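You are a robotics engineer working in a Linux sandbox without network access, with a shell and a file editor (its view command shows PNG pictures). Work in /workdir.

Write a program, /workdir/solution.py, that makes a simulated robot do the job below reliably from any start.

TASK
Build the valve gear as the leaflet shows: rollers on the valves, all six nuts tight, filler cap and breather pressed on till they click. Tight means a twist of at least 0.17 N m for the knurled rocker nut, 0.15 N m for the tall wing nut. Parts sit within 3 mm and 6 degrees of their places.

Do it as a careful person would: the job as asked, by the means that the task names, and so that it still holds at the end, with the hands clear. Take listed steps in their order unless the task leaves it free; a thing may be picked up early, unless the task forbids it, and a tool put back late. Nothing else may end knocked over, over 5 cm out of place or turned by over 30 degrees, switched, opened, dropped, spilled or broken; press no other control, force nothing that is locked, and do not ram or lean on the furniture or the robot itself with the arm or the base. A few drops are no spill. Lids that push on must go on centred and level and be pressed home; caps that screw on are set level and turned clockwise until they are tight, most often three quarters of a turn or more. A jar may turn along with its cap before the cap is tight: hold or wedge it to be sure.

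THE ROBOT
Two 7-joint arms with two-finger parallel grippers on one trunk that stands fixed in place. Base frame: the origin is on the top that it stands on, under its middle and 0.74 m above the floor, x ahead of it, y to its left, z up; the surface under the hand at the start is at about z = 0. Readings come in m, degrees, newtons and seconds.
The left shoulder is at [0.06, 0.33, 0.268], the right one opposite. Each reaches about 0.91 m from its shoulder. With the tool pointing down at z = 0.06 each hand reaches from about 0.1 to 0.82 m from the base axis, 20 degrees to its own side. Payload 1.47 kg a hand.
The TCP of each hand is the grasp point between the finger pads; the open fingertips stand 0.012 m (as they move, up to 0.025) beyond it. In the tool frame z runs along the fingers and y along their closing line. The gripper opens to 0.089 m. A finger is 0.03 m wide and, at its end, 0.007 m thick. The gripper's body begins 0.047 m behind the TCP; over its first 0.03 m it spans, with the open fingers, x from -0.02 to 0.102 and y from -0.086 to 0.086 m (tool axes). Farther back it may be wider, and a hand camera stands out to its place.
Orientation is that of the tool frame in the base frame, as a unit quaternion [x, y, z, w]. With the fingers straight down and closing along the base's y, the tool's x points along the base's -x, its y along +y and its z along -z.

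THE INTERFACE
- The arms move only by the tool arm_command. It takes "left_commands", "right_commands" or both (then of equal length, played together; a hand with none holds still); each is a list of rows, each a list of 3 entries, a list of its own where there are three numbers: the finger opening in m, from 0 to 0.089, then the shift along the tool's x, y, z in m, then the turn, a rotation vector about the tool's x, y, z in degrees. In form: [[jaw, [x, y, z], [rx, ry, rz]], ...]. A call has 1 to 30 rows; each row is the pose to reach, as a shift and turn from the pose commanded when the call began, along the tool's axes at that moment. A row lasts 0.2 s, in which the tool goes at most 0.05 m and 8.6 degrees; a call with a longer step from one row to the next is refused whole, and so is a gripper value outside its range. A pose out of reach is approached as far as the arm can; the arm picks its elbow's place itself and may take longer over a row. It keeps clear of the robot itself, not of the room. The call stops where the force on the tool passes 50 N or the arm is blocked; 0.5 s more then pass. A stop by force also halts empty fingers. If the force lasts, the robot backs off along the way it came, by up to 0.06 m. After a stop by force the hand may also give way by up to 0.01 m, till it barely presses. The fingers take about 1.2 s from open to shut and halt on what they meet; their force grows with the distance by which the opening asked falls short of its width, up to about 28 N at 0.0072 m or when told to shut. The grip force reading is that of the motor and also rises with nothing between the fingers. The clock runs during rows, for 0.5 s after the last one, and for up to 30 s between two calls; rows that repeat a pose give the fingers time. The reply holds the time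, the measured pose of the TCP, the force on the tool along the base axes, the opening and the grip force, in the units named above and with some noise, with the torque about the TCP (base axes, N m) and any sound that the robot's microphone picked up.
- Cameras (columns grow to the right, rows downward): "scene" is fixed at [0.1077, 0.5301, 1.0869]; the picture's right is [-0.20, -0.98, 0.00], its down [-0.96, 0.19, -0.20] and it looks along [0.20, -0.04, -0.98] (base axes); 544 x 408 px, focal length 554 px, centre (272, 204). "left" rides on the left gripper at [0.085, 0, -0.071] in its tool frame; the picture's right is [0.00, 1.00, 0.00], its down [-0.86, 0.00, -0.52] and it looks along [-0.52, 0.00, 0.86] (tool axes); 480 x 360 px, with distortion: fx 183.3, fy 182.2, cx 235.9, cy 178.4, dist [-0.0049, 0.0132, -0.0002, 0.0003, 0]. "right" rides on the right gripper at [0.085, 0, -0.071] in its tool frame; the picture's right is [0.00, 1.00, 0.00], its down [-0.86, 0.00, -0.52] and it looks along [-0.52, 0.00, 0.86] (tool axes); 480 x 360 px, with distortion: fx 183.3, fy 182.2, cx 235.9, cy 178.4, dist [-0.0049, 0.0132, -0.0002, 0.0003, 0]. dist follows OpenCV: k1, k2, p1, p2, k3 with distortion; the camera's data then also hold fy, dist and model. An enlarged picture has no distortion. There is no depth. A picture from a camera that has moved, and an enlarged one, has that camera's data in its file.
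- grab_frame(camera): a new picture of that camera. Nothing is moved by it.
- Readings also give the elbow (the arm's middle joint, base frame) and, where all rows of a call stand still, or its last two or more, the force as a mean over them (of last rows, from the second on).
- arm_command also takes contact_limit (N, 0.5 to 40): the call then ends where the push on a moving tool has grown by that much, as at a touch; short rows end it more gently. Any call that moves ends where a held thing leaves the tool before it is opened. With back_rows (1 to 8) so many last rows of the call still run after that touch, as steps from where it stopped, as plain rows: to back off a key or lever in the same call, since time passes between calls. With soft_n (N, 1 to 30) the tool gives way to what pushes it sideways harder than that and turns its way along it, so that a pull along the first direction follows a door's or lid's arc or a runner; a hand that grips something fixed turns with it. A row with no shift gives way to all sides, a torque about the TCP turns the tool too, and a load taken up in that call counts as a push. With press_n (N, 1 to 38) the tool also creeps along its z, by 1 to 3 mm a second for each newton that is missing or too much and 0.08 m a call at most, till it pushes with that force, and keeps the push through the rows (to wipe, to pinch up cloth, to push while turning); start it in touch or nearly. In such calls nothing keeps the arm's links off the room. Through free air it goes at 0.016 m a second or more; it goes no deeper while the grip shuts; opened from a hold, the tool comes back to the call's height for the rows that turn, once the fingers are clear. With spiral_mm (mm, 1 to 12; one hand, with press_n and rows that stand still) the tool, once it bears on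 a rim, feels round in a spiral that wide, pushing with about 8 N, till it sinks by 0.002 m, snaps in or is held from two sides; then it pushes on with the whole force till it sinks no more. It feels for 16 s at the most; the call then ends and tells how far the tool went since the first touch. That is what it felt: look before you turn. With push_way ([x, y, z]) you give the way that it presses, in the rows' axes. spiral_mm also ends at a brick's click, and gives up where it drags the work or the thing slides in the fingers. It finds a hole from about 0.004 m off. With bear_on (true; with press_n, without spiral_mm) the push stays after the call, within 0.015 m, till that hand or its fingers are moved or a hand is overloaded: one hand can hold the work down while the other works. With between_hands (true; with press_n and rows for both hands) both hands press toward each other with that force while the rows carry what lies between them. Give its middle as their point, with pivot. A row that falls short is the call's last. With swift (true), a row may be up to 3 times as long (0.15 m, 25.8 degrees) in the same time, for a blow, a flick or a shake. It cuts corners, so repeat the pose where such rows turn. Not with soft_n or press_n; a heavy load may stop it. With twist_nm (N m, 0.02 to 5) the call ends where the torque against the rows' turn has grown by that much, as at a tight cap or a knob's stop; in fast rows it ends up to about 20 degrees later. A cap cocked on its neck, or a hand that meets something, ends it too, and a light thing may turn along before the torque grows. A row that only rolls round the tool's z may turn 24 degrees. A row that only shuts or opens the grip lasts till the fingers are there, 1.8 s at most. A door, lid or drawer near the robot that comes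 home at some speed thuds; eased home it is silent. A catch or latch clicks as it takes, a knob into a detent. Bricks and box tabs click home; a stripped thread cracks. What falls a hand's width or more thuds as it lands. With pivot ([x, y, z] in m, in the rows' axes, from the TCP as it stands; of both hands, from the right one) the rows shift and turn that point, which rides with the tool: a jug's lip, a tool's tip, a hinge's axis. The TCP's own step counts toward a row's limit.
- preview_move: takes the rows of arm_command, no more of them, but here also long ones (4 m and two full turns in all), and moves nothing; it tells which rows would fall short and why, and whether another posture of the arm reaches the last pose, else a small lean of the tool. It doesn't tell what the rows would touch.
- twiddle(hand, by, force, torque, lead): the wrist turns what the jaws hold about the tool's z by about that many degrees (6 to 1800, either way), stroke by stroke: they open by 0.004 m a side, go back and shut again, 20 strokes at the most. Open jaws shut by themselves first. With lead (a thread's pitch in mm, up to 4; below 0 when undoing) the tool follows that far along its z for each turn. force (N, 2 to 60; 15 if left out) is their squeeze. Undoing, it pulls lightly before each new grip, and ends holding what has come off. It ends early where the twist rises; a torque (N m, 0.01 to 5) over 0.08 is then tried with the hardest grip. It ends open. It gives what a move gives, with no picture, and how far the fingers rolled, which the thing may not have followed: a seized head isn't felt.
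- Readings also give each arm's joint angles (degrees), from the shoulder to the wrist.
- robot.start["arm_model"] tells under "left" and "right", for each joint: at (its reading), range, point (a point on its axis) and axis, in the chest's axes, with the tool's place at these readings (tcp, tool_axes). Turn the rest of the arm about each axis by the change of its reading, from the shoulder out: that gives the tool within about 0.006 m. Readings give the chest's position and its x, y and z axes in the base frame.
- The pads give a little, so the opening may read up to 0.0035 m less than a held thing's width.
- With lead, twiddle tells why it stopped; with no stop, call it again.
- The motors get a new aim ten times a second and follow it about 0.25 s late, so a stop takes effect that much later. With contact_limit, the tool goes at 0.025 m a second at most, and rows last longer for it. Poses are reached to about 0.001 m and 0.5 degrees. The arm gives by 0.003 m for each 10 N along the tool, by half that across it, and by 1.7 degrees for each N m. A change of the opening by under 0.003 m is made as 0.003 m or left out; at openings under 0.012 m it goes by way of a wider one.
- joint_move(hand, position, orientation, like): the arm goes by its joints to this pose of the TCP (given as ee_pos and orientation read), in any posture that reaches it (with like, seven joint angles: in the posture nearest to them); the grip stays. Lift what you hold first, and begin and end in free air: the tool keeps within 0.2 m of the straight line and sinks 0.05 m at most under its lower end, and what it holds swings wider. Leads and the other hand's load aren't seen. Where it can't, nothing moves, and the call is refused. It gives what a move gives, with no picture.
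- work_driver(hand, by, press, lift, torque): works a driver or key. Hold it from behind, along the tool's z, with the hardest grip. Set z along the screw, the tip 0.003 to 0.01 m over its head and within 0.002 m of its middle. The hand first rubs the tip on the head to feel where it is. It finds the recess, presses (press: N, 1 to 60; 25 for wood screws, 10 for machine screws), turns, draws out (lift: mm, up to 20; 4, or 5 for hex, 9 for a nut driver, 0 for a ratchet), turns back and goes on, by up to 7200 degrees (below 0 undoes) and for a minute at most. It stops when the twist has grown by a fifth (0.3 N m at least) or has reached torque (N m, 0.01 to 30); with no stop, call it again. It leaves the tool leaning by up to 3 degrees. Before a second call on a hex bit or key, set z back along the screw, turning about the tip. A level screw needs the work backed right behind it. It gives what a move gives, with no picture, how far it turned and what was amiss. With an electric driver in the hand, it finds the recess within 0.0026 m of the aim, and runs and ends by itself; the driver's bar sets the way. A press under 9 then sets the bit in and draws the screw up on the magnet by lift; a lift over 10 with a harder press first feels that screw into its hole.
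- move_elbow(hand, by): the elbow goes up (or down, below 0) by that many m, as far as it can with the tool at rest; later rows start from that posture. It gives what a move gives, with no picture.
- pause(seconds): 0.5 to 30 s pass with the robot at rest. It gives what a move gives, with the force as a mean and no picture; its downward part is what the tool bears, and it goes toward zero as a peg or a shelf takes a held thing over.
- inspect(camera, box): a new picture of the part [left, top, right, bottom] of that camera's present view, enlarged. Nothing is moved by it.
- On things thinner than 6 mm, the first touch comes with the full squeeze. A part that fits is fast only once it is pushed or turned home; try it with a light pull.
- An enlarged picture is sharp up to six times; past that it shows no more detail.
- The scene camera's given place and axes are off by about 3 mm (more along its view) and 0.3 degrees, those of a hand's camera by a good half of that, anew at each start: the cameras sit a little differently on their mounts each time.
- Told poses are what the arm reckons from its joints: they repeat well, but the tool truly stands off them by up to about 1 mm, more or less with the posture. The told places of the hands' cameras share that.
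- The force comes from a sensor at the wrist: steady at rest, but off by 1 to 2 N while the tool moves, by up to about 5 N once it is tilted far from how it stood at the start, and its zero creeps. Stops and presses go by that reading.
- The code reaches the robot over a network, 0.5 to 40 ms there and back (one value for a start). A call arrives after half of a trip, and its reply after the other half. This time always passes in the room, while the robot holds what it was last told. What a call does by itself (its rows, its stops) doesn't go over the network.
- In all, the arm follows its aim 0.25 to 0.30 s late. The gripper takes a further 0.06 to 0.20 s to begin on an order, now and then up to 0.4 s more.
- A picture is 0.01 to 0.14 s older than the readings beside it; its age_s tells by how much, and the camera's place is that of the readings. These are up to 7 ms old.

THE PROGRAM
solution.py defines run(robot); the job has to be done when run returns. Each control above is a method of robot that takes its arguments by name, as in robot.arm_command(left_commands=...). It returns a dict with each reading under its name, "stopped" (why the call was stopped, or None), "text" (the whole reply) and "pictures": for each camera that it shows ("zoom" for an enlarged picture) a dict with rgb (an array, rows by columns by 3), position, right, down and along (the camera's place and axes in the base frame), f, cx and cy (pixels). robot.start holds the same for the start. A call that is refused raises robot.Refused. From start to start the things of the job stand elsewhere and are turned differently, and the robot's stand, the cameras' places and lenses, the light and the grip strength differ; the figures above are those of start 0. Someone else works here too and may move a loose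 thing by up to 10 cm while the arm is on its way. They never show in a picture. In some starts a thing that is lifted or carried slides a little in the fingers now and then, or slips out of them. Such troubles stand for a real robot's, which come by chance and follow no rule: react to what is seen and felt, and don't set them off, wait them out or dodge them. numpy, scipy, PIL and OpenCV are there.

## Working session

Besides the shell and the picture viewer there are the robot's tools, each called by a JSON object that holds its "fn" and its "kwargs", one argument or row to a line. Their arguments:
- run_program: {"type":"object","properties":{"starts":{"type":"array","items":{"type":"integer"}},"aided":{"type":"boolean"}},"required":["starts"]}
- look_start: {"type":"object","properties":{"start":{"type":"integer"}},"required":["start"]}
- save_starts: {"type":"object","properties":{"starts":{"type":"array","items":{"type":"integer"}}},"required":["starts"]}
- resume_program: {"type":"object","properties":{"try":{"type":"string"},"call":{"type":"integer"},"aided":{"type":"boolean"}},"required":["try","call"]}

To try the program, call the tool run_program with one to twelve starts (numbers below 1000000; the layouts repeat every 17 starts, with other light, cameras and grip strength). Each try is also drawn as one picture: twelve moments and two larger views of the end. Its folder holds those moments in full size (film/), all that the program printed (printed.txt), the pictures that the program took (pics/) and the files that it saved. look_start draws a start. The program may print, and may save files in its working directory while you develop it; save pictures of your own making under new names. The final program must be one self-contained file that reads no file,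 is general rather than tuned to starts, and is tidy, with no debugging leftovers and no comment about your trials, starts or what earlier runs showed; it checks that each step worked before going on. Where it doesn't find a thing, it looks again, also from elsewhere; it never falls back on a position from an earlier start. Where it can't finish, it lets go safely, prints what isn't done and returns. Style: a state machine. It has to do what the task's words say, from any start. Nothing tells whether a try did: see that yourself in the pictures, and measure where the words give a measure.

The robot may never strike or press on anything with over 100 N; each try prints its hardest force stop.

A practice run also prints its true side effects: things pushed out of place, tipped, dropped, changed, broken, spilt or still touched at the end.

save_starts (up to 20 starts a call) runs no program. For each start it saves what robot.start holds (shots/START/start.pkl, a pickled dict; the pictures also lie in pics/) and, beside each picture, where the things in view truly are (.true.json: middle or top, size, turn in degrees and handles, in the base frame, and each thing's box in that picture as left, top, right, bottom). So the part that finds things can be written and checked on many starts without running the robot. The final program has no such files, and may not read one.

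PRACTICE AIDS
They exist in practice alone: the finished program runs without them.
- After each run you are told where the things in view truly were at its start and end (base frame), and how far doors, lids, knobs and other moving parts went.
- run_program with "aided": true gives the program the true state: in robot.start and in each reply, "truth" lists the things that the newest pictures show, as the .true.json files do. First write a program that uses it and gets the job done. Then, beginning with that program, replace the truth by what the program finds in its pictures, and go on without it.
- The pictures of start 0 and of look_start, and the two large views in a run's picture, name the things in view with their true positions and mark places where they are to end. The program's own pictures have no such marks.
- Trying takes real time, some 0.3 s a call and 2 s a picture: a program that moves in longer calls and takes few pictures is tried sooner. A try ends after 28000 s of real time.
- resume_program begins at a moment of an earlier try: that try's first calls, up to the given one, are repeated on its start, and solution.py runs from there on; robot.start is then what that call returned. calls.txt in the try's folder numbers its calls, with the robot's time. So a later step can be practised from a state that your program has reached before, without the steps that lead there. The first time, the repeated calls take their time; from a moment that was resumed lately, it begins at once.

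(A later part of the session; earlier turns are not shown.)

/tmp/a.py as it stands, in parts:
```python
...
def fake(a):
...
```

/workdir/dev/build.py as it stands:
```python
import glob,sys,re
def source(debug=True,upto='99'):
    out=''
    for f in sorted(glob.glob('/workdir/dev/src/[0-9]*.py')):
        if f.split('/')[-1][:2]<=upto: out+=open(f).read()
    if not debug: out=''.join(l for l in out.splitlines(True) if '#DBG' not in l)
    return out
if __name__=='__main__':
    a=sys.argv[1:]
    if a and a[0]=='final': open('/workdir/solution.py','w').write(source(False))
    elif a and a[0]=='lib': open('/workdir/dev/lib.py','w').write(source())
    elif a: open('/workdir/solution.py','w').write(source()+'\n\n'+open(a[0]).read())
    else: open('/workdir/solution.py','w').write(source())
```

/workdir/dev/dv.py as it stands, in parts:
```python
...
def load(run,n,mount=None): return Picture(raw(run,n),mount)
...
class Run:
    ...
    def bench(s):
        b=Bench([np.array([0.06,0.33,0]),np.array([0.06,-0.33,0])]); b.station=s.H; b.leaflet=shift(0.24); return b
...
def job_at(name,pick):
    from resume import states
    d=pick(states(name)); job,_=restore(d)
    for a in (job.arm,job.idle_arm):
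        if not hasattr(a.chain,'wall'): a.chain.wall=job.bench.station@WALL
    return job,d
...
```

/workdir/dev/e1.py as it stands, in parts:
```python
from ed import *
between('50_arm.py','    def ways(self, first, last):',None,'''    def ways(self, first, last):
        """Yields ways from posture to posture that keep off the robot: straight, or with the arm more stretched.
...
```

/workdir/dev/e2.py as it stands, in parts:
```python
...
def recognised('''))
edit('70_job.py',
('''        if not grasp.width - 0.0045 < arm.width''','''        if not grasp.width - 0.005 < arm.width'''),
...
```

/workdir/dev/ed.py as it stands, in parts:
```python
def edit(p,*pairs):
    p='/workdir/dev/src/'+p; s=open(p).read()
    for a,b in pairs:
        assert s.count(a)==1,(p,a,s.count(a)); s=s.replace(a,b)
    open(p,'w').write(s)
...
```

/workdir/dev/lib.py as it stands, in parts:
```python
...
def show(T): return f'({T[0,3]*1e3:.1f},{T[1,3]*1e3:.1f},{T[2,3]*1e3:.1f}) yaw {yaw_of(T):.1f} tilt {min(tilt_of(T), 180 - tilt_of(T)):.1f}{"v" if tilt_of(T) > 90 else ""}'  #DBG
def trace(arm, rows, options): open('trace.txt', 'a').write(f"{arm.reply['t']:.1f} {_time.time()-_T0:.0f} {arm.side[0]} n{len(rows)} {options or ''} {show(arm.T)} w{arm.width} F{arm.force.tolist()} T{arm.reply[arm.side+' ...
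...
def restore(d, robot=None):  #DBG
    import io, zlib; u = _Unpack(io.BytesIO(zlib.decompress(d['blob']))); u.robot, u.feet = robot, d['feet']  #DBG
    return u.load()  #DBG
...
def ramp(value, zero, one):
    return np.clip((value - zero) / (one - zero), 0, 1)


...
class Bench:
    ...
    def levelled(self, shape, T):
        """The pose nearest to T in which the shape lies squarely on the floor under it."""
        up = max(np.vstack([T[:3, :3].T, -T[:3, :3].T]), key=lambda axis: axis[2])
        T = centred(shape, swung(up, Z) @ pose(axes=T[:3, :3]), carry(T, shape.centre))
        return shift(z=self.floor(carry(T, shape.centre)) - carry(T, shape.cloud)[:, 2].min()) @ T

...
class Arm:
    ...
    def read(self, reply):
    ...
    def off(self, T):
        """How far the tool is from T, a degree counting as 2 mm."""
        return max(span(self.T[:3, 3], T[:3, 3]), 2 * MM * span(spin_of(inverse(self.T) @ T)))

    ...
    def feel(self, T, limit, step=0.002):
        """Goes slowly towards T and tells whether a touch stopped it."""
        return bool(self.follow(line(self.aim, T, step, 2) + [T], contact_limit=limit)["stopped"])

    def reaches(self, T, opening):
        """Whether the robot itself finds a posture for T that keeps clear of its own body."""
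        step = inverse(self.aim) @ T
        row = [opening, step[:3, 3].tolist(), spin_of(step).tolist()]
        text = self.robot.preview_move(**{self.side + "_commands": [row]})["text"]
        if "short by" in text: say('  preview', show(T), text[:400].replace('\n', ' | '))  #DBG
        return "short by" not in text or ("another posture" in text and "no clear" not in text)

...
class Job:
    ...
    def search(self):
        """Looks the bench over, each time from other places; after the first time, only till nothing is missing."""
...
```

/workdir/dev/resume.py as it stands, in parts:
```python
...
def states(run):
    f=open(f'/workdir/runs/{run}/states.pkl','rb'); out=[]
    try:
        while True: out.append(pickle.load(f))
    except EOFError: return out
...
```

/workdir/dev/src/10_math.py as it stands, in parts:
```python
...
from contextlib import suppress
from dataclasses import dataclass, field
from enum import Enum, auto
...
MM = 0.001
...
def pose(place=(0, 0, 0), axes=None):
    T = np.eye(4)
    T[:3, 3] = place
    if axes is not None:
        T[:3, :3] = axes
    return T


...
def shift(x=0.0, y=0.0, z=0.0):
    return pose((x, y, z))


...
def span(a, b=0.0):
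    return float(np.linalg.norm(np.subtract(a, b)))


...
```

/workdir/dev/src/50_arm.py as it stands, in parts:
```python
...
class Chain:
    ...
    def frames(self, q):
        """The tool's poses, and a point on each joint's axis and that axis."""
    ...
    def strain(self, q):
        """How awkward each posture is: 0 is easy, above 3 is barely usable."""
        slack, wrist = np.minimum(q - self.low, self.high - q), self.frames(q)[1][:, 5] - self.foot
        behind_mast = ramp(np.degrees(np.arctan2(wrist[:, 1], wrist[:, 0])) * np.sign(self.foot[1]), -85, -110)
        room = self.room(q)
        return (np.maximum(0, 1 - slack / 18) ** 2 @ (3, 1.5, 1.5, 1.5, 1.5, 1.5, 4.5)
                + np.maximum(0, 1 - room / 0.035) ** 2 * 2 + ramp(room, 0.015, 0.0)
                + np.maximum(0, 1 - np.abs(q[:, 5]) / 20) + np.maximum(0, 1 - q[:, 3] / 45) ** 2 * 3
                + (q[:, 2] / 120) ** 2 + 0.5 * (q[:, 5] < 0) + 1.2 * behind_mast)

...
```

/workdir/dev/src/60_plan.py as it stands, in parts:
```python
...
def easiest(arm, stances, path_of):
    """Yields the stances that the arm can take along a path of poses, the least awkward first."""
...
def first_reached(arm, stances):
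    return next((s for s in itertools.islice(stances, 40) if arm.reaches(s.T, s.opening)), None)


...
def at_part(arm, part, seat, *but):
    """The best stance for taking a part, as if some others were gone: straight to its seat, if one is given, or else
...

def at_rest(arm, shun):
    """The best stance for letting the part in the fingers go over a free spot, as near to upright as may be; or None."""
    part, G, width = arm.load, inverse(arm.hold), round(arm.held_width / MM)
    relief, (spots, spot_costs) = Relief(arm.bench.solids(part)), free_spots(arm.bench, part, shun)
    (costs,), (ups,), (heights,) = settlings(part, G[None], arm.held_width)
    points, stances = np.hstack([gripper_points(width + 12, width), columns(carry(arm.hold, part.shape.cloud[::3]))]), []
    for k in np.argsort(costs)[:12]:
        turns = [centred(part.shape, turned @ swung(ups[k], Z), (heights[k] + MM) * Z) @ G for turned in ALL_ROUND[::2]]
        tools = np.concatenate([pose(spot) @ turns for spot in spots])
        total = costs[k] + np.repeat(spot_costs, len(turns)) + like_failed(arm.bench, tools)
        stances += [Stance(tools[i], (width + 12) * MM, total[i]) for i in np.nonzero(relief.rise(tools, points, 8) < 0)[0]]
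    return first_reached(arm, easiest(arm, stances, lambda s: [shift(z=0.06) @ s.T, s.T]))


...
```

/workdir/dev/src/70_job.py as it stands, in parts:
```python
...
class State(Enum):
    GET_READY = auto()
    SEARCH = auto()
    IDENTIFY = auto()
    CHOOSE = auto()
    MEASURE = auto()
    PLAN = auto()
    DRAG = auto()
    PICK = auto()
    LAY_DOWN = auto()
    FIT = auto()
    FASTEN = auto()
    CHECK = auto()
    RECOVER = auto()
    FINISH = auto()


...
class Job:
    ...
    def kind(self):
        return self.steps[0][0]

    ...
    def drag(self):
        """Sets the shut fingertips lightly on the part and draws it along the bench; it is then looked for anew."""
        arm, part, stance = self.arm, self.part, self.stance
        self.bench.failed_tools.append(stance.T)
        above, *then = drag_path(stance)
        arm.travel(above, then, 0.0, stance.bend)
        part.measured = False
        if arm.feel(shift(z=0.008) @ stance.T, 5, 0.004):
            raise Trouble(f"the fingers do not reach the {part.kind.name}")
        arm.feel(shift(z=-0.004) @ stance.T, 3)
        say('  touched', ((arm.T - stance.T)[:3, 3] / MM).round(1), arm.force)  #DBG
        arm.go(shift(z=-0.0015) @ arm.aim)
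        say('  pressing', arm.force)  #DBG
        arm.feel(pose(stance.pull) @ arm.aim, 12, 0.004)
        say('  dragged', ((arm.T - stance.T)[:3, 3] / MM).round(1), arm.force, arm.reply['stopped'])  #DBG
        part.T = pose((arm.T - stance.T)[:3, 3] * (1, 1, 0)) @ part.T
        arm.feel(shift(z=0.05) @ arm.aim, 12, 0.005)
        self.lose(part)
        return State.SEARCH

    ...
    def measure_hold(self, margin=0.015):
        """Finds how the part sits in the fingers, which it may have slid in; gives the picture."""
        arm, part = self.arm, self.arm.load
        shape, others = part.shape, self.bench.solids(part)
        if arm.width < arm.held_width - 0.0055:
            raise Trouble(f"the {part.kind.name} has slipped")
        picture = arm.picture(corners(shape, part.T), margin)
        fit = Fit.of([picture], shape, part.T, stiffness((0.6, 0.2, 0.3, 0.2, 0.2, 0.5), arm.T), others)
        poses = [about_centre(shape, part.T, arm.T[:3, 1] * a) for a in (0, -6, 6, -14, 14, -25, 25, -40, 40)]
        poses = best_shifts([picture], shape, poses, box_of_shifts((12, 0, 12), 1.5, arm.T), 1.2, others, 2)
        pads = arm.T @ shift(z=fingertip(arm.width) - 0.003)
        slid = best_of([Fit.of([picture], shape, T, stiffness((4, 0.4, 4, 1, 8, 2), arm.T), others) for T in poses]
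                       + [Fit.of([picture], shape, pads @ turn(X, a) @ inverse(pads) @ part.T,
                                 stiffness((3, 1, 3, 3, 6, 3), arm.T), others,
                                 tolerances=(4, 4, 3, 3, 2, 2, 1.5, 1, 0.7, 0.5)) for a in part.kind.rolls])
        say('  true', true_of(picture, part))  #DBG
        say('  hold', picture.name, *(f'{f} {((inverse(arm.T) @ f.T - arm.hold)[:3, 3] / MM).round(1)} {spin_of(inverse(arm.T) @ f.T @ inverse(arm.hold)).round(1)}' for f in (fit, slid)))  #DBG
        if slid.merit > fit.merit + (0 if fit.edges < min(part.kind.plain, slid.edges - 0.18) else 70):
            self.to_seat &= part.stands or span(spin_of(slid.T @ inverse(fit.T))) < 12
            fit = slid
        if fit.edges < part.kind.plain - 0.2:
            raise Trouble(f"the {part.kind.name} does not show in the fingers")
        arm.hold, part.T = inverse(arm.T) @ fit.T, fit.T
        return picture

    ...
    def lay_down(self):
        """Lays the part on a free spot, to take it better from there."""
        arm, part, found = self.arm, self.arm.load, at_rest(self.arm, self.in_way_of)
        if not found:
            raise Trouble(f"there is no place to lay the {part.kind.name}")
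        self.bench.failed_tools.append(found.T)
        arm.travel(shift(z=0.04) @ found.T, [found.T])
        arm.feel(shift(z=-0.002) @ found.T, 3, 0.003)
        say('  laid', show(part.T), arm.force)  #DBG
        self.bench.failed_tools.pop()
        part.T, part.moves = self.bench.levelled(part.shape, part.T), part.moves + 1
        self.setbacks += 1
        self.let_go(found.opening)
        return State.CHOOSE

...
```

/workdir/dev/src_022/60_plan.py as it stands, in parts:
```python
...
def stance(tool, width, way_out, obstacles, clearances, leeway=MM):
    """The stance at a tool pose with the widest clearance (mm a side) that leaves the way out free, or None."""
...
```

```bash
cd /workdir; head -20 dev/src/10_math.py; cat > /tmp/e.py <<'E'
from ed import *
edit('10_math.py',('from dataclasses import dataclass, field','from dataclasses import dataclass, field, replace'))
edit('60_plan.py',
('''def at_rest(arm, shun):
    """The best stance for letting the part in the fingers go over a free spot, as near to upright as may be; or None."""
''','''def at_rest(arm, seat, shun):
    """The best stance for letting the part in the fingers go over a free spot, as near to upright as may be; or None.
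    A long part that is bound for a seat has to lie where a leaning hand can take it."""
'''),
('''    return first_reached(arm, easiest(arm, stances, lambda s: [shift(z=0.06) @ s.T, s.T]))
''','''    stances = easiest(arm, stances, lambda s: [shift(z=0.06) @ s.T, s.T])
    if seat is None or not part.kind.homes:
        return first_reached(arm, stances)
    tried = []
    for s in itertools.islice(stances, 400):
        if all(span((s.T - other.T) * (1, 1, 1, 10)) > 0.7 for other in tried) and arm.reaches(s.T, s.opening):
            onward = at_part(arm, replace(part, T=arm.bench.levelled(part.shape, s.T @ arm.hold)), seat, part)
            s.cost += onward.cost if onward else 100
            tried.append(s)
            if len(tried) > 24 or onward and onward.to_seat:
                break
    return min(tried, key=lambda s: s.cost, default=None)
'''))
edit('70_job.py',
('''        arm, part, found = self.arm, self.arm.load, at_rest(self.arm, self.in_way_of)
''','''        arm, part = self.arm, self.arm.load
        found = at_rest(arm, self.seat if part.kind is self.kind else None, self.in_way_of)
'''),
('''        arm.feel(pose(stance.pull) @ arm.aim, 12, 0.004)
''','''        end = pose(stance.pull) @ arm.aim
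        for _ in range(8):
            left = arm.off(end)
            if not arm.feel(end, 14, 0.004) or arm.off(end) > left - MM or span(arm.force) > 8:
                break
'''))
edit('50_arm.py',
('''        slack, wrist = np.minimum(q - self.low, self.high - q), self.frames(q)[1][:, 5] - self.foot
        behind_mast = ramp(np.degrees(np.arctan2(wrist[:, 1], wrist[:, 0])) * np.sign(self.foot[1]), -85, -110)
        room = self.room(q)
''','''        slack, room = np.minimum(q - self.low, self.high - q), self.room(q)
        ahead, aside, _ = ((self.frames(q)[1][:, 5] - self.foot) * (1, np.sign(self.foot[1]), 1)).T
        behind_mast = (ramp(np.degrees(np.arctan2(aside, ahead)), -85, -110)
                       + 4 * ramp(ahead, -0.04, -0.1) * ramp(aside, -0.2, -0.28))
'''))
E
cd dev; PYTHONPATH=. python3 /tmp/e.py; cd ..; cat > /tmp/b.py <<'E'
from dv import *
from resume import states
src=open('/tmp/a.py').read(); exec(src[src.index('def fake'):src.index('_say=say')])
for name in sys.argv[1:]:
    S=[s for s in states(name) if s['state']=='LAY_DOWN']; n=0
    for s in S:
        job,_=restore(s); a=job.arm
        if not a.load or not a.load.kind.homes or n>3: continue
        n+=1; fake(a); a.load.moves=min(a.load.moves,1); t=time.time()
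        old=at_rest(a,None,[]); f=at_rest(a,job.seat,[]); t=time.time()-t
        if not f: print(name,'none'); continue
        T=job.bench.levelled(a.load.shape,f.T@a.hold)
        g=at_part(a,replace(a.load,T=T),job.seat,a.load)
        print(name,a.load.kind.name,a.held_width,'old',show(old.T),'new',show(f.T),T[:3,2].round(2),round(f.cost,1),g and (g.to_seat,show(g.T),round(g.cost,1)),f'{t:.0f}s')
E
timeout 550 ./py /tmp/b.py 032_start94 032_start87 032_start85 032_start97 032_start106 025_start78 024_start55 024_start66 2>&1 | cut -c1-260
```

```text
"""Builds the valve gear shown on the leaflet.

The hand camera finds every part by fitting its known shape to the edges in the pictures.
A state machine takes the parts in the leaflet's order through: find, pick, fit, fasten, check.
Lengths are in metres and angles in degrees, except in the tables of shapes (millimetres).
"""
import os; os.environ['OPENBLAS_NUM_THREADS'] = '1'  #DBG
import itertools
from collections import Counter
from contextlib import suppress
from dataclasses import dataclass, field
from enum import Enum, auto
from functools import cached_property, lru_cache

import cv2
import numpy as np
from scipy.spatial.transform import Rotation

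cv2.setNumThreads(1)
MM = 0.001
032_start94 pushrod 0.008 old (400.4,562.7,27.3) yaw -179.6 tilt 0.1v new (354.2,536.0,27.3) yaw 60.4 tilt 0.1v [-0.5  -0.87 -0.  ] 11.8 (True, '(383.7,587.2,29.7) yaw 60.1 tilt 33.8v', np.float64(4.8)) 2s
032_start94 pushrod 0.008 old (396.8,562.7,27.3) yaw -179.8 tilt 0.1v new (356.0,539.1,27.3) yaw 60.2 tilt 0.1v [-0.5  -0.87 -0.  ] 16.5 (True, '(383.7,587.2,29.7) yaw 60.1 tilt 33.7v', np.float64(4.8)) 2s
032_start94 pushrod 0.008 old (396.4,562.5,27.3) yaw 179.9 tilt 0.1v new (356.0,539.6,27.3) yaw 59.9 tilt 0.1v [-0.5  -0.87 -0.  ] 16.4 (True, '(383.8,587.2,29.7) yaw 59.9 tilt 33.7v', np.float64(4.8)) 2s
032_start94 pushrod 0.008 old (396.3,563.1,27.3) yaw -179.3 tilt 0.0v new (356.6,539.4,27.3) yaw 60.7 tilt 0.0v [-0.5  -0.87 -0.  ] 16.6 (True, '(383.8,587.2,29.7) yaw 59.9 tilt 33.8v', np.float64(4.7)) 2s
032_start87 pushrod 0.07 old (129.9,-146.7,21.2) yaw 150.3 tilt 0.2v new (100.7,-137.3,21.2) yaw -29.7 tilt 0.2v [-0.49 -0.87  0.  ] 17.1 (True, '(116.3,-108.9,29.7) yaw -119.7 tilt 33.8v', np.float64(7.2)) 4s
032_start87 pushrod 0.07 old (100.5,-137.0,21.1) yaw -179.8 tilt 0.2v new (100.5,-137.1,21.1) yaw 150.2 tilt 0.2v [ 0.5   0.87 -0.  ] 20.7 (True, '(116.5,-109.0,29.7) yaw -120.0 tilt 33.8v', np.float64(7.2)) 3s
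032_start85 pushrod 0.008 old (82.6,594.3,27.3) yaw -59.4 tilt 0.0v new (82.6,594.3,27.3) yaw -59.4 tilt 0.0v [ 0.5  -0.87 -0.  ] 11.4 (True, '(73.6,610.6,29.7) yaw 119.9 tilt 33.8v', np.float64(4.7)) 1s
032_start85 pushrod 0.008 old (103.1,606.6,27.3) yaw -118.8 tilt 0.1v new (103.1,606.6,27.3) yaw -118.8 tilt 0.1v [-0.5  -0.87  0.  ] 11.2 (True, '(105.7,610.6,29.7) yaw 60.3 tilt 33.7v', np.float64(4.5)) 1s
032_start97 pushrod 0.07 old (171.9,-127.9,21.1) yaw -0.1 tilt 0.2v new (171.9,-127.9,21.1) yaw -0.1 tilt 0.2v [-0.  1. -0.] 13.5 (True, '(160.0,-95.5,29.7) yaw -89.9 tilt 33.8v', np.float64(5.4)) 1s
032_start97 pushrod 0.008 old (470.4,61.7,27.3) yaw -89.0 tilt 0.1v new (470.4,61.7,27.3) yaw -89.0 tilt 0.1v [-0.  1.  0.] 12.5 (True, '(469.6,135.0,29.7) yaw -89.8 tilt 33.8v', np.float64(5.4)) 1s
032_start106 pushrod 0.008 old (19.6,755.4,27.3) yaw 119.7 tilt 0.2v new (19.6,755.4,27.3) yaw 119.7 tilt 0.2v [-0.5   0.86 -0.  ] 12.5 (True, '(22.5,749.4,29.7) yaw 120.3 tilt 33.8v', np.float64(4.6)) 1s
Traceback (most recent call last):
  File "/tmp/b.py", line 10, in <module>
    old=at_rest(a,None,[]); f=at_rest(a,job.seat,[]); t=time.time()-t
  File "/workdir/dev/lib.py", line 1976, in at_rest
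    relief, (spots, spot_costs) = Relief(arm.bench.solids(part)), free_spots(arm.bench, part, shun)
                                         ~~~~~~~~~~~~~~~~^^^^^^
  File "/workdir/dev/lib.py", line 900, in solids
    return sum((shape.solids.at(T) for shape, T in self.bodies(*but)), Solids.of([]))
                                                   ~~~~~~~~~~~^^^^^^
  File "/workdir/dev/lib.py", line 896, in bodies
    fixed += [(LEAFLET, self.station @ self.leaflet)]
                                       ^^^^^^^^^^^^
AttributeError: 'Bench' object has no attribute 'leaflet'
```

```bash
cd /workdir; cat > /tmp/c.py <<'E'
from dv import *
import re
job,d=job_at('032_start94',lambda S:S[5]); c=job.arm.chain
for f in sorted(glob.glob('runs/0[23]*/trace.txt')):
    if f[5:8] not in ('026','030','031','032'): continue
    q=np.array([eval(m[1]) for l in open(f) if ' l n' in l[:22] for m in [re.search(r' q(\[[^\]]*\])',l)] if m],float)
    ahead,aside,_=(c.frames(q)[1][:,5]-c.foot).T
    v=4*ramp(ahead,-0.04,-0.1)*ramp(aside,-0.2,-0.28)
    if v.max()>0: print(f,(v>0).sum(),v.max().round(2),q[v.argmax()],ahead[v.argmax()].round(3),aside[v.argmax()].round(3))
E
./py /tmp/c.py; python3 dev/build.py; python3 dev/lint.py; cp -r dev/src dev/src_033
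```

```text
runs/030_start97/trace.txt 4 4.0 [  2. -74.  68.  92.  29. 109.  -3.] -0.316 -0.358
runs/032_start87/trace.txt 23 4.0 [ 22. -75.  80. 119.  37.  76. -16.] -0.302 -0.292
unused globals ['restore']
unused methods ['persistent_id', 'reducer_override', 'persistent_load', 'get_ready', 'search', 'identify', 'choose', 'measure', 'plan', 'drag', 'pick', 'fit', 'fasten', 'leave', 'slip_out', 'twiddle', 'strokes', 'press', 'check', 'recover', 'finish']
long lines []
```

{"fn": "run_program", "kwargs": {
  "starts": [109,110,111,112,113,114,115,116]
}}

```text
start 109: the program ran to its end; ended at 2188 s after 975 calls; force stops 0; side effects: none; picture: runs/033_start109/film.png
truly, at the start (base frame, m): pushrod middle [0.326, 0.231, 0.039], turned -90.0 degrees; rocker arm middle [0.363, 0.573, 0.014], turned 149.0 degrees; pushrod middle [0.326, 0.191, 0.039], turned -90.0 degrees; rocker arm middle [0.274, 0.596, 0.016], turned -89.0 degrees; pushrod middle [0.326, 0.151, 0.039], turned -90.0 degrees; rocker arm middle [0.454, 0.352, 0.01], turned -107.0 degrees; pushrod middle [0.326, 0.111, 0.039], turned -90.0 degrees; rocker arm middle [0.461, 0.425, 0.01], turned -41.0 degrees; pushrod guide middle [0.383, 0.422, 0.005], turned -10.0 degrees; pushrod guide middle [0.143, 0.459, 0.005], turned 151.0 degrees; cork gasket middle [0.45, 0.578, 0.014], turned -90.0 degrees; clear rocker cover middle [0.409, 0.203, 0.043], turned -95.0 degrees; knurled rocker nut middle [0.153, 0.643, 0.008], turned -180.0 degrees; knurled rocker nut middle [0.242, 0.663, 0.012], turned 14.0 degrees; knurled rocker nut middle [0.177, 0.525, 0.008], turned 34.0 degrees; knurled rocker nut middle [0.161, 0.366, 0.008], turned -149.0 degrees
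truly, at the end (base frame, m): pushrod middle [0.315, 0.453, 0.049], turned -27.0 degrees; rocker arm middle [0.29, 0.413, 0.088], turned -90.0 degrees; pushrod middle [0.315, 0.412, 0.049], turned 12.0 degrees; rocker arm middle [0.291, 0.333, 0.088], turned -90.0 degrees; pushrod middle [0.315, 0.373, 0.049], turned 76.0 degrees; rocker arm middle [0.291, 0.452, 0.088], turned -90.0 degrees; pushrod middle [0.315, 0.332, 0.049], turned 24.0 degrees; rocker arm middle [0.291, 0.373, 0.088], turned -90.0 degrees; pushrod guide middle [0.315, 0.432, 0.055], turned -90.0 degrees; pushrod guide middle [0.316, 0.353, 0.055], turned 90.0 degrees; cork gasket middle [0.29, 0.393, 0.052], turned -90.0 degrees; clear rocker cover middle [0.29, 0.393, 0.097], turned -90.0 degrees; knurled rocker nut middle [0.29, 0.453, 0.101], turned 127.0 degrees; knurled rocker nut middle [0.29, 0.373, 0.101], turned -28.0 degrees; knurled rocker nut middle [0.29, 0.333, 0.101], turned -7.0 degrees; knurled rocker nut middle [0.29, 0.413, 0.101], turned -75.0 degrees

start 110: the program ran to its end; ended at 2053 s after 893 calls; force stops 0; side effects: none; picture: runs/033_start110/film.png
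truly, at the start (base frame, m): pushrod middle [0.326, 0.131, 0.039], turned -90.0 degrees; rocker arm middle [0.37, 0.624, 0.01], turned 89.0 degrees; pushrod middle [0.326, 0.091, 0.039], turned -90.0 degrees; rocker arm middle [0.183, 0.346, 0.01], turned -42.0 degrees; pushrod middle [0.326, 0.051, 0.039], turned -90.0 degrees; rocker arm middle [0.327, 0.495, 0.018], turned -90.0 degrees; pushrod middle [0.326, 0.011, 0.039], turned -90.0 degrees; rocker arm middle [0.306, 0.425, 0.014], turned -161.0 degrees; pushrod guide middle [0.366, 0.345, 0.005], turned -103.0 degrees; pushrod guide middle [0.154, 0.262, 0.005], turned -167.0 degrees; cork gasket middle [0.45, 0.478, 0.014], turned -90.0 degrees; clear rocker cover middle [0.451, 0.097, 0.043], turned -88.0 degrees; knurled rocker nut middle [0.163, 0.625, 0.008], turned -113.0 degrees; knurled rocker nut middle [0.13, 0.505, 0.008], turned -136.0 degrees; knurled rocker nut middle [0.364, 0.555, 0.012], turned -117.0 degrees; knurled rocker nut middle [0.07, 0.418, 0.008], turned 21.0 degrees
truly, at the end (base frame, m): pushrod middle [0.315, 0.352, 0.049], turned 102.0 degrees; rocker arm middle [0.291, 0.233, 0.088], turned -90.0 degrees; pushrod middle [0.315, 0.312, 0.049], turned -74.0 degrees; rocker arm middle [0.291, 0.353, 0.088], turned -90.0 degrees; pushrod middle [0.315, 0.272, 0.049], turned 111.0 degrees; rocker arm middle [0.291, 0.312, 0.088], turned -90.0 degrees; pushrod middle [0.315, 0.233, 0.049], turned -83.0 degrees; rocker arm middle [0.291, 0.273, 0.088], turned -90.0 degrees; pushrod guide middle [0.316, 0.253, 0.055], turned -90.0 degrees; pushrod guide middle [0.316, 0.332, 0.055], turned -90.0 degrees; cork gasket middle [0.29, 0.292, 0.052], turned 90.0 degrees; clear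 rocker cover middle [0.289, 0.292, 0.097], turned -90.0 degrees; knurled rocker nut middle [0.29, 0.233, 0.101], turned -59.0 degrees; knurled rocker nut middle [0.29, 0.353, 0.101], turned -147.0 degrees; knurled rocker nut middle [0.29, 0.313, 0.101], turned 178.0 degrees; knurled rocker nut middle [0.29, 0.273, 0.101], turned 81.0 degrees

start 111: the program ran to its end; ended at 2001 s after 822 calls; force stops 0; side effects: none; picture: runs/033_start111/film.png
truly, at the start (base frame, m): pushrod middle [0.276, 0.381, 0.039], turned -90.0 degrees; rocker arm middle [0.053, 0.762, 0.01], turned -14.0 degrees; pushrod middle [0.276, 0.341, 0.039], turned -90.0 degrees; rocker arm middle [0.229, 0.805, 0.015], turned 101.0 degrees; pushrod middle [0.276, 0.301, 0.039], turned -90.0 degrees; rocker arm middle [0.326, 0.491, 0.01], turned -18.0 degrees; pushrod middle [0.276, 0.261, 0.039], turned -90.0 degrees; rocker arm middle [0.16, 0.558, 0.01], turned -79.0 degrees; pushrod guide middle [0.325, 0.619, 0.005], turned 107.0 degrees; pushrod guide middle [0.402, 0.518, 0.005], turned 26.0 degrees; cork gasket middle [0.4, 0.728, 0.014], turned -90.0 degrees; clear rocker cover middle [0.383, 0.328, 0.043], turned -81.0 degrees; knurled rocker nut middle [0.041, 0.59, 0.008], turned -139.0 degrees; knurled rocker nut middle [0.093, 0.567, 0.008], turned 57.0 degrees; knurled rocker nut middle [0.269, 0.668, 0.01], turned 170.0 degrees; knurled rocker nut middle [0.148, 0.865, 0.008], turned 79.0 degrees
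truly, at the end (base frame, m): pushrod middle [0.265, 0.603, 0.049], turned -75.0 degrees; rocker arm middle [0.241, 0.563, 0.088], turned -90.0 degrees; rocker arm middle [0.24, 0.602, 0.088], turned -90.0 degrees; pushrod middle [0.265, 0.523, 0.049], turned 76.0 degrees; rocker arm middle [0.24, 0.523, 0.088], turned -92.0 degrees; pushrod middle [0.265, 0.483, 0.049], turned -53.0 degrees; rocker arm middle [0.241, 0.482, 0.088], turned -90.0 degrees; pushrod guide middle [0.266, 0.582, 0.055], turned 90.0 degrees; pushrod guide middle [0.265, 0.503, 0.055], turned 90.0 degrees; cork gasket middle [0.24, 0.543, 0.052], turned 90.0 degrees; clear rocker cover middle [0.24, 0.542, 0.097], turned -90.0 degrees; knurled rocker nut middle [0.24, 0.523, 0.101], turned -76.0 degrees; knurled rocker nut middle [0.24, 0.483, 0.101], turned 29.0 degrees; knurled rocker nut middle [0.24, 0.603, 0.101], turned -32.0 degrees; knurled rocker nut middle [0.24, 0.563, 0.101], turned 85.0 degrees; tall wing nut middle [0.24, 0.639, 0.098], turned -52.0 degrees

start 112: the program ran to its end; ended at 1938 s after 815 calls; force stops 0; side effects: none; picture: runs/033_start112/film.png
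truly, at the start (base frame, m): pushrod middle [0.326, 0.33, 0.039], turned -90.0 degrees; rocker arm middle [0.369, 0.833, 0.01], turned 96.0 degrees; pushrod middle [0.326, 0.29, 0.039], turned -90.0 degrees; rocker arm middle [0.116, 0.781, 0.01], turned 77.0 degrees; pushrod middle [0.326, 0.25, 0.039], turned -90.0 degrees; rocker arm middle [0.285, 0.742, 0.016], turned -74.0 degrees; pushrod middle [0.326, 0.21, 0.039], turned -90.0 degrees; rocker arm middle [0.202, 0.58, 0.01], turned -23.0 degrees; pushrod guide middle [0.118, 0.574, 0.005], turned 54.0 degrees; pushrod guide middle [0.137, 0.465, 0.005], turned -77.0 degrees; cork gasket middle [0.45, 0.677, 0.014], turned -90.0 degrees; clear rocker cover middle [0.427, 0.385, 0.043], turned -81.0 degrees; knurled rocker nut middle [0.217, 0.682, 0.008], turned -91.0 degrees; knurled rocker nut middle [0.253, 0.826, 0.008], turned 104.0 degrees; knurled rocker nut middle [0.085, 0.668, 0.008], turned 124.0 degrees; knurled rocker nut middle [0.289, 0.629, 0.008], turned 83.0 degrees
truly, at the end (base frame, m): rocker arm middle [0.291, 0.473, 0.088], turned -90.0 degrees; rocker arm middle [0.29, 0.433, 0.088], turned -90.0 degrees; pushrod middle [0.315, 0.472, 0.049], turned 3.0 degrees; rocker arm middle [0.291, 0.513, 0.088], turned -90.0 degrees; pushrod middle [0.315, 0.433, 0.049], turned -18.0 degrees; rocker arm middle [0.29, 0.552, 0.088], turned -86.0 degrees; pushrod guide middle [0.315, 0.453, 0.055], turned 90.0 degrees; pushrod guide middle [0.314, 0.532, 0.055], turned -90.0 degrees; cork gasket middle [0.291, 0.493, 0.052], turned 90.0 degrees; clear rocker cover middle [0.29, 0.493, 0.097], turned -90.0 degrees; knurled rocker nut middle [0.29, 0.513, 0.101], turned -109.0 degrees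; knurled rocker nut middle [0.29, 0.433, 0.101], turned 57.0 degrees; knurled rocker nut middle [0.29, 0.472, 0.101], turned 123.0 degrees; knurled rocker nut middle [0.29, 0.553, 0.101], turned 63.0 degrees; tall wing nut middle [0.29, 0.589, 0.098], turned -100.0 degrees; tall wing nut middle [0.29, 0.397, 0.098], turned -81.0 degrees

start 113: the program ran to its end; ended at 2478 s after 1032 calls; force stops 0; side effects: none; picture: runs/033_start113/film.png
truly, at the start (base frame, m): pushrod middle [0.276, 0.18, 0.039], turned -90.0 degrees; rocker arm middle [0.389, 0.664, 0.01], turned 106.0 degrees; pushrod middle [0.276, 0.14, 0.039], turned -90.0 degrees; rocker arm middle [0.162, 0.42, 0.01], turned 78.0 degrees; pushrod middle [0.276, 0.1, 0.039], turned -90.0 degrees; rocker arm middle [0.105, 0.525, 0.01], turned 71.0 degrees; pushrod middle [0.276, 0.06, 0.039], turned -90.0 degrees; rocker arm middle [0.3, 0.472, 0.01], turned 72.0 degrees; pushrod guide middle [0.398, 0.36, 0.005], turned 134.0 degrees; pushrod guide middle [0.316, 0.292, 0.005], turned -118.0 degrees; cork gasket middle [0.4, 0.527, 0.014], turned -90.0 degrees; clear rocker cover middle [0.4, 0.167, 0.043], turned -90.0 degrees; knurled rocker nut middle [0.501, 0.586, 0.008], turned 155.0 degrees; knurled rocker nut middle [0.323, 0.525, 0.009], turned 123.0 degrees; knurled rocker nut middle [0.134, 0.646, 0.008], turned -132.0 degrees; knurled rocker nut middle [0.082, 0.459, 0.008], turned -81.0 degrees
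truly, at the end (base frame, m): pushrod middle [0.265, 0.402, 0.049], turned -84.0 degrees; rocker arm middle [0.241, 0.322, 0.088], turned -90.0 degrees; pushrod middle [0.265, 0.363, 0.049], turned 175.0 degrees; rocker arm middle [0.24, 0.362, 0.088], turned -90.0 degrees; pushrod middle [0.265, 0.323, 0.049], turned -70.0 degrees; rocker arm middle [0.24, 0.283, 0.088], turned -91.0 degrees; pushrod middle [0.265, 0.283, 0.049], turned 173.0 degrees; rocker arm middle [0.24, 0.403, 0.088], turned -91.0 degrees; pushrod guide middle [0.265, 0.302, 0.055], turned 90.0 degrees; pushrod guide middle [0.265, 0.383, 0.055], turned 90.0 degrees; cork gasket middle [0.241, 0.342, 0.052], turned 90.0 degrees; clear rocker cover middle [0.24, 0.343, 0.097], turned -90.0 degrees; knurled rocker nut middle [0.24, 0.323, 0.101], turned 51.0 degrees; knurled rocker nut middle [0.24, 0.362, 0.101], turned 70.0 degrees; knurled rocker nut middle [0.24, 0.282, 0.101], turned -116.0 degrees; knurled rocker nut middle [0.24, 0.402, 0.101], turned -85.0 degrees

start 114: the program ran to its end; ended at 1901 s after 774 calls; force stops 0; side effects: none; picture: runs/033_start114/film.png
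truly, at the start (base frame, m): pushrod middle [0.326, -0.069, 0.039], turned -90.0 degrees; pushrod middle [0.326, -0.109, 0.039], turned -90.0 degrees; rocker arm middle [0.102, 0.215, 0.01], turned 28.0 degrees; pushrod middle [0.326, -0.149, 0.039], turned -90.0 degrees; rocker arm middle [0.395, 0.076, 0.01], turned 84.0 degrees; pushrod middle [0.326, -0.189, 0.039], turned -90.0 degrees; rocker arm middle [0.167, 0.03, 0.01], turned -170.0 degrees; pushrod guide middle [0.41, 0.132, 0.005], turned -139.0 degrees; pushrod guide middle [0.35, 0.219, 0.005], turned 178.0 degrees; cork gasket middle [0.45, 0.278, 0.014], turned -90.0 degrees; clear rocker cover middle [0.432, -0.112, 0.043], turned -103.0 degrees; knurled rocker nut middle [0.233, 0.25, 0.012], turned -146.0 degrees; knurled rocker nut middle [0.392, 0.436, 0.008], turned -180.0 degrees; knurled rocker nut middle [0.276, 0.321, 0.012], turned -43.0 degrees; knurled rocker nut middle [0.157, 0.132, 0.008], turned -108.0 degrees; tall wing nut middle [0.254, -0.074, 0.062], turned -90.0 degrees
truly, at the end (base frame, m): pushrod middle [0.315, 0.153, 0.049], turned -65.0 degrees; rocker arm middle [0.29, 0.153, 0.088], turned -90.0 degrees; pushrod middle [0.315, 0.113, 0.049], turned -61.0 degrees; rocker arm middle [0.291, 0.112, 0.088], turned -90.0 degrees; pushrod middle [0.315, 0.073, 0.049], turned -83.0 degrees; rocker arm middle [0.29, 0.032, 0.088], turned -90.0 degrees; pushrod middle [0.316, 0.033, 0.049], turned -142.0 degrees; rocker arm middle [0.291, 0.072, 0.088], turned -91.0 degrees; pushrod guide middle [0.316, 0.053, 0.055], turned -90.0 degrees; pushrod guide middle [0.315, 0.133, 0.055], turned 90.0 degrees; cork gasket middle [0.29, 0.093, 0.052], turned 90.0 degrees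; clear rocker cover middle [0.29, 0.093, 0.097], turned -90.0 degrees; knurled rocker nut middle [0.29, 0.073, 0.101], turned -68.0 degrees; knurled rocker nut middle [0.29, 0.153, 0.101], turned -139.0 degrees; knurled rocker nut middle [0.29, 0.113, 0.101], turned -128.0 degrees; knurled rocker nut middle [0.29, 0.033, 0.101], turned 93.0 degrees

start 115: the program ran to its end; ended at 2141 s after 912 calls; force stops 0; side effects: none; picture: runs/033_start115/film.png
truly, at the start (base frame, m): pushrod middle [0.326, 0.331, 0.039], turned -90.0 degrees; rocker arm middle [0.462, 0.797, 0.012], turned -94.0 degrees; pushrod middle [0.326, 0.291, 0.039], turned -90.0 degrees; rocker arm middle [0.084, 0.521, 0.01], turned 40.0 degrees; pushrod middle [0.326, 0.251, 0.039], turned -90.0 degrees; rocker arm middle [0.133, 0.447, 0.01], turned -124.0 degrees; pushrod middle [0.326, 0.211, 0.039], turned -90.0 degrees; rocker arm middle [0.18, 0.805, 0.01], turned -120.0 degrees; pushrod guide middle [0.453, 0.459, 0.005], turned -56.0 degrees; pushrod guide middle [0.499, 0.495, 0.005], turned -90.0 degrees; cork gasket middle [0.442, 0.654, 0.014], turned -87.0 degrees; clear rocker cover middle [0.444, 0.284, 0.043], turned -86.0 degrees; knurled rocker nut middle [0.383, 0.485, 0.008], turned 132.0 degrees; knurled rocker nut middle [0.113, 0.678, 0.008], turned -174.0 degrees; knurled rocker nut middle [0.121, 0.744, 0.008], turned -52.0 degrees; knurled rocker nut middle [0.356, 0.813, 0.008], turned 30.0 degrees
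truly, at the end (base frame, m): rocker arm middle [0.291, 0.433, 0.088], turned -90.0 degrees; rocker arm middle [0.291, 0.552, 0.088], turned -90.0 degrees; rocker arm middle [0.291, 0.473, 0.088], turned -90.0 degrees; pushrod middle [0.315, 0.433, 0.049], turned -16.0 degrees; rocker arm middle [0.291, 0.512, 0.088], turned -90.0 degrees; pushrod guide middle [0.315, 0.532, 0.055], turned -90.0 degrees; pushrod guide middle [0.315, 0.453, 0.055], turned -90.0 degrees; cork gasket middle [0.29, 0.492, 0.052], turned 90.0 degrees; clear rocker cover middle [0.289, 0.492, 0.097], turned -90.0 degrees; knurled rocker nut middle [0.29, 0.473, 0.101], turned 123.0 degrees; knurled rocker nut middle [0.29, 0.433, 0.101], turned 154.0 degrees; knurled rocker nut middle [0.29, 0.553, 0.101], turned -59.0 degrees; knurled rocker nut middle [0.29, 0.513, 0.101], turned 74.0 degrees; tall wing nut middle [0.29, 0.589, 0.098], turned 81.0 degrees; tall wing nut middle [0.29, 0.397, 0.098], turned -84.0 degrees; oil filler cap middle [0.289, 0.492, 0.14], turned -110.0 degrees

start 116: the program ran to its end; ended at 1924 s after 805 calls; force stops 0; side effects: none; picture: runs/033_start116/film.png
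truly, at the start (base frame, m): pushrod middle [0.326, 0.331, 0.039], turned -90.0 degrees; rocker arm middle [0.269, 0.687, 0.014], turned -1.0 degrees; pushrod middle [0.326, 0.291, 0.039], turned -90.0 degrees; rocker arm middle [0.28, 0.779, 0.014], turned -21.0 degrees; pushrod middle [0.326, 0.251, 0.039], turned -90.0 degrees; rocker arm middle [0.436, 0.525, 0.01], turned 130.0 degrees; pushrod middle [0.326, 0.211, 0.039], turned -90.0 degrees; rocker arm middle [0.176, 0.43, 0.01], turned -94.0 degrees; pushrod guide middle [0.174, 0.553, 0.005], turned -37.0 degrees; pushrod guide middle [0.375, 0.353, 0.005], turned 79.0 degrees; cork gasket middle [0.45, 0.678, 0.014], turned -90.0 degrees; clear rocker cover middle [0.45, 0.318, 0.043], turned -90.0 degrees; knurled rocker nut middle [0.14, 0.633, 0.008], turned 168.0 degrees; knurled rocker nut middle [0.044, 0.768, 0.008], turned 151.0 degrees; knurled rocker nut middle [0.112, 0.761, 0.008], turned 112.0 degrees; knurled rocker nut middle [0.192, 0.354, 0.008], turned -62.0 degrees
truly, at the end (base frame, m): rocker arm middle [0.29, 0.553, 0.088], turned -90.0 degrees; rocker arm middle [0.291, 0.513, 0.088], turned -90.0 degrees; rocker arm middle [0.291, 0.433, 0.088], turned -90.0 degrees; pushrod middle [0.315, 0.433, 0.049], turned -144.0 degrees; rocker arm middle [0.29, 0.472, 0.088], turned -90.0 degrees; pushrod guide middle [0.315, 0.453, 0.055], turned 90.0 degrees; pushrod guide middle [0.314, 0.533, 0.055], turned 90.0 degrees; cork gasket middle [0.29, 0.493, 0.052], turned 90.0 degrees; clear rocker cover middle [0.29, 0.493, 0.097], turned -90.0 degrees; knurled rocker nut middle [0.29, 0.433, 0.101], turned -47.0 degrees; knurled rocker nut middle [0.29, 0.513, 0.101], turned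 -116.0 degrees; knurled rocker nut middle [0.29, 0.473, 0.101], turned 156.0 degrees; knurled rocker nut middle [0.29, 0.553, 0.101], turned 32.0 degrees; tall wing nut middle [0.29, 0.589, 0.098], turned -21.0 degrees; tall wing nut middle [0.29, 0.397, 0.098], turned -65.0 degrees; oil filler cap middle [0.29, 0.493, 0.14], turned -93.0 degrees
```

```bash
cd /workdir; cat dev/tr.sh; bash dev/tr.sh 033 30 170; for s in 109 110 111 112 113 114 115 116; do echo $s; cat runs/033_start$s/printed.txt | head -5; done
```

```text
#!/bin/bash
# troubles of a batch: tr.sh NNN
for d in /workdir/runs/$1_*; do echo "== $(basename $d) $(tail -1 $d/log.txt | cut -c1-40)"; grep -n "TROUBLE" $d/log.txt | awk -F: '{n=$1; $1=""; if ($0==p) c++; else { if (p!="") print f":"p" x"c; p=$0; c=1; f=n}} END {if (p!="") print f":"p" x"c}' | sed 's/TROUBLE //' | cut -c1-${3:-130} | head -${2:-6}; done
== 033_start109 2187 cpu175 FINISH 0 
174: FIT the arm fell short by 0.147 m  stopped in row 3 (left hand)  the held thing left the tool; the commanded pose is now the measured one x1
267: PICK the knurled nut did not come up x1
296: PICK the knurled nut is no longer where it was x1
383: PICK the arm fell short by 0.035 m  None x1
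398: PICK the fingers were stopped 0.036 m short of the knurled nut x1
== 033_start110 2051 cpu145 FINISH 0 
350: FASTEN the knurled nut does not get tight x1
== 033_start111 2000 cpu147 FINISH 0 
271: FASTEN the knurled nut does not get tight x1
== 033_start112 1937 cpu131 FINISH 0 
213: PICK the fingers were stopped 0.003 m short of the rocker x1
== 033_start113 2477 cpu180 FINISH 0 
194: FIT the rocker does not show in the fingers x1
202: FIT the rocker has turned in the fingers x1
294: FIT the arm fell short by 0.033 m  None x1
301: FIT the arm fell short by 0.066 m  None x1
411: FASTEN the knurled nut does not get tight x1
== 033_start114 1899 cpu135 FINISH 0 
== 033_start115 2140 cpu195 FINISH 0 
155: PICK the rocker is no longer where it was x1
171: PICK the rocker does not show in the fingers x1
381: FASTEN the knurled nut does not get tight x1
== 033_start116 1922 cpu135 FINISH 0 
109
110
111
112
113
114
115
116
```

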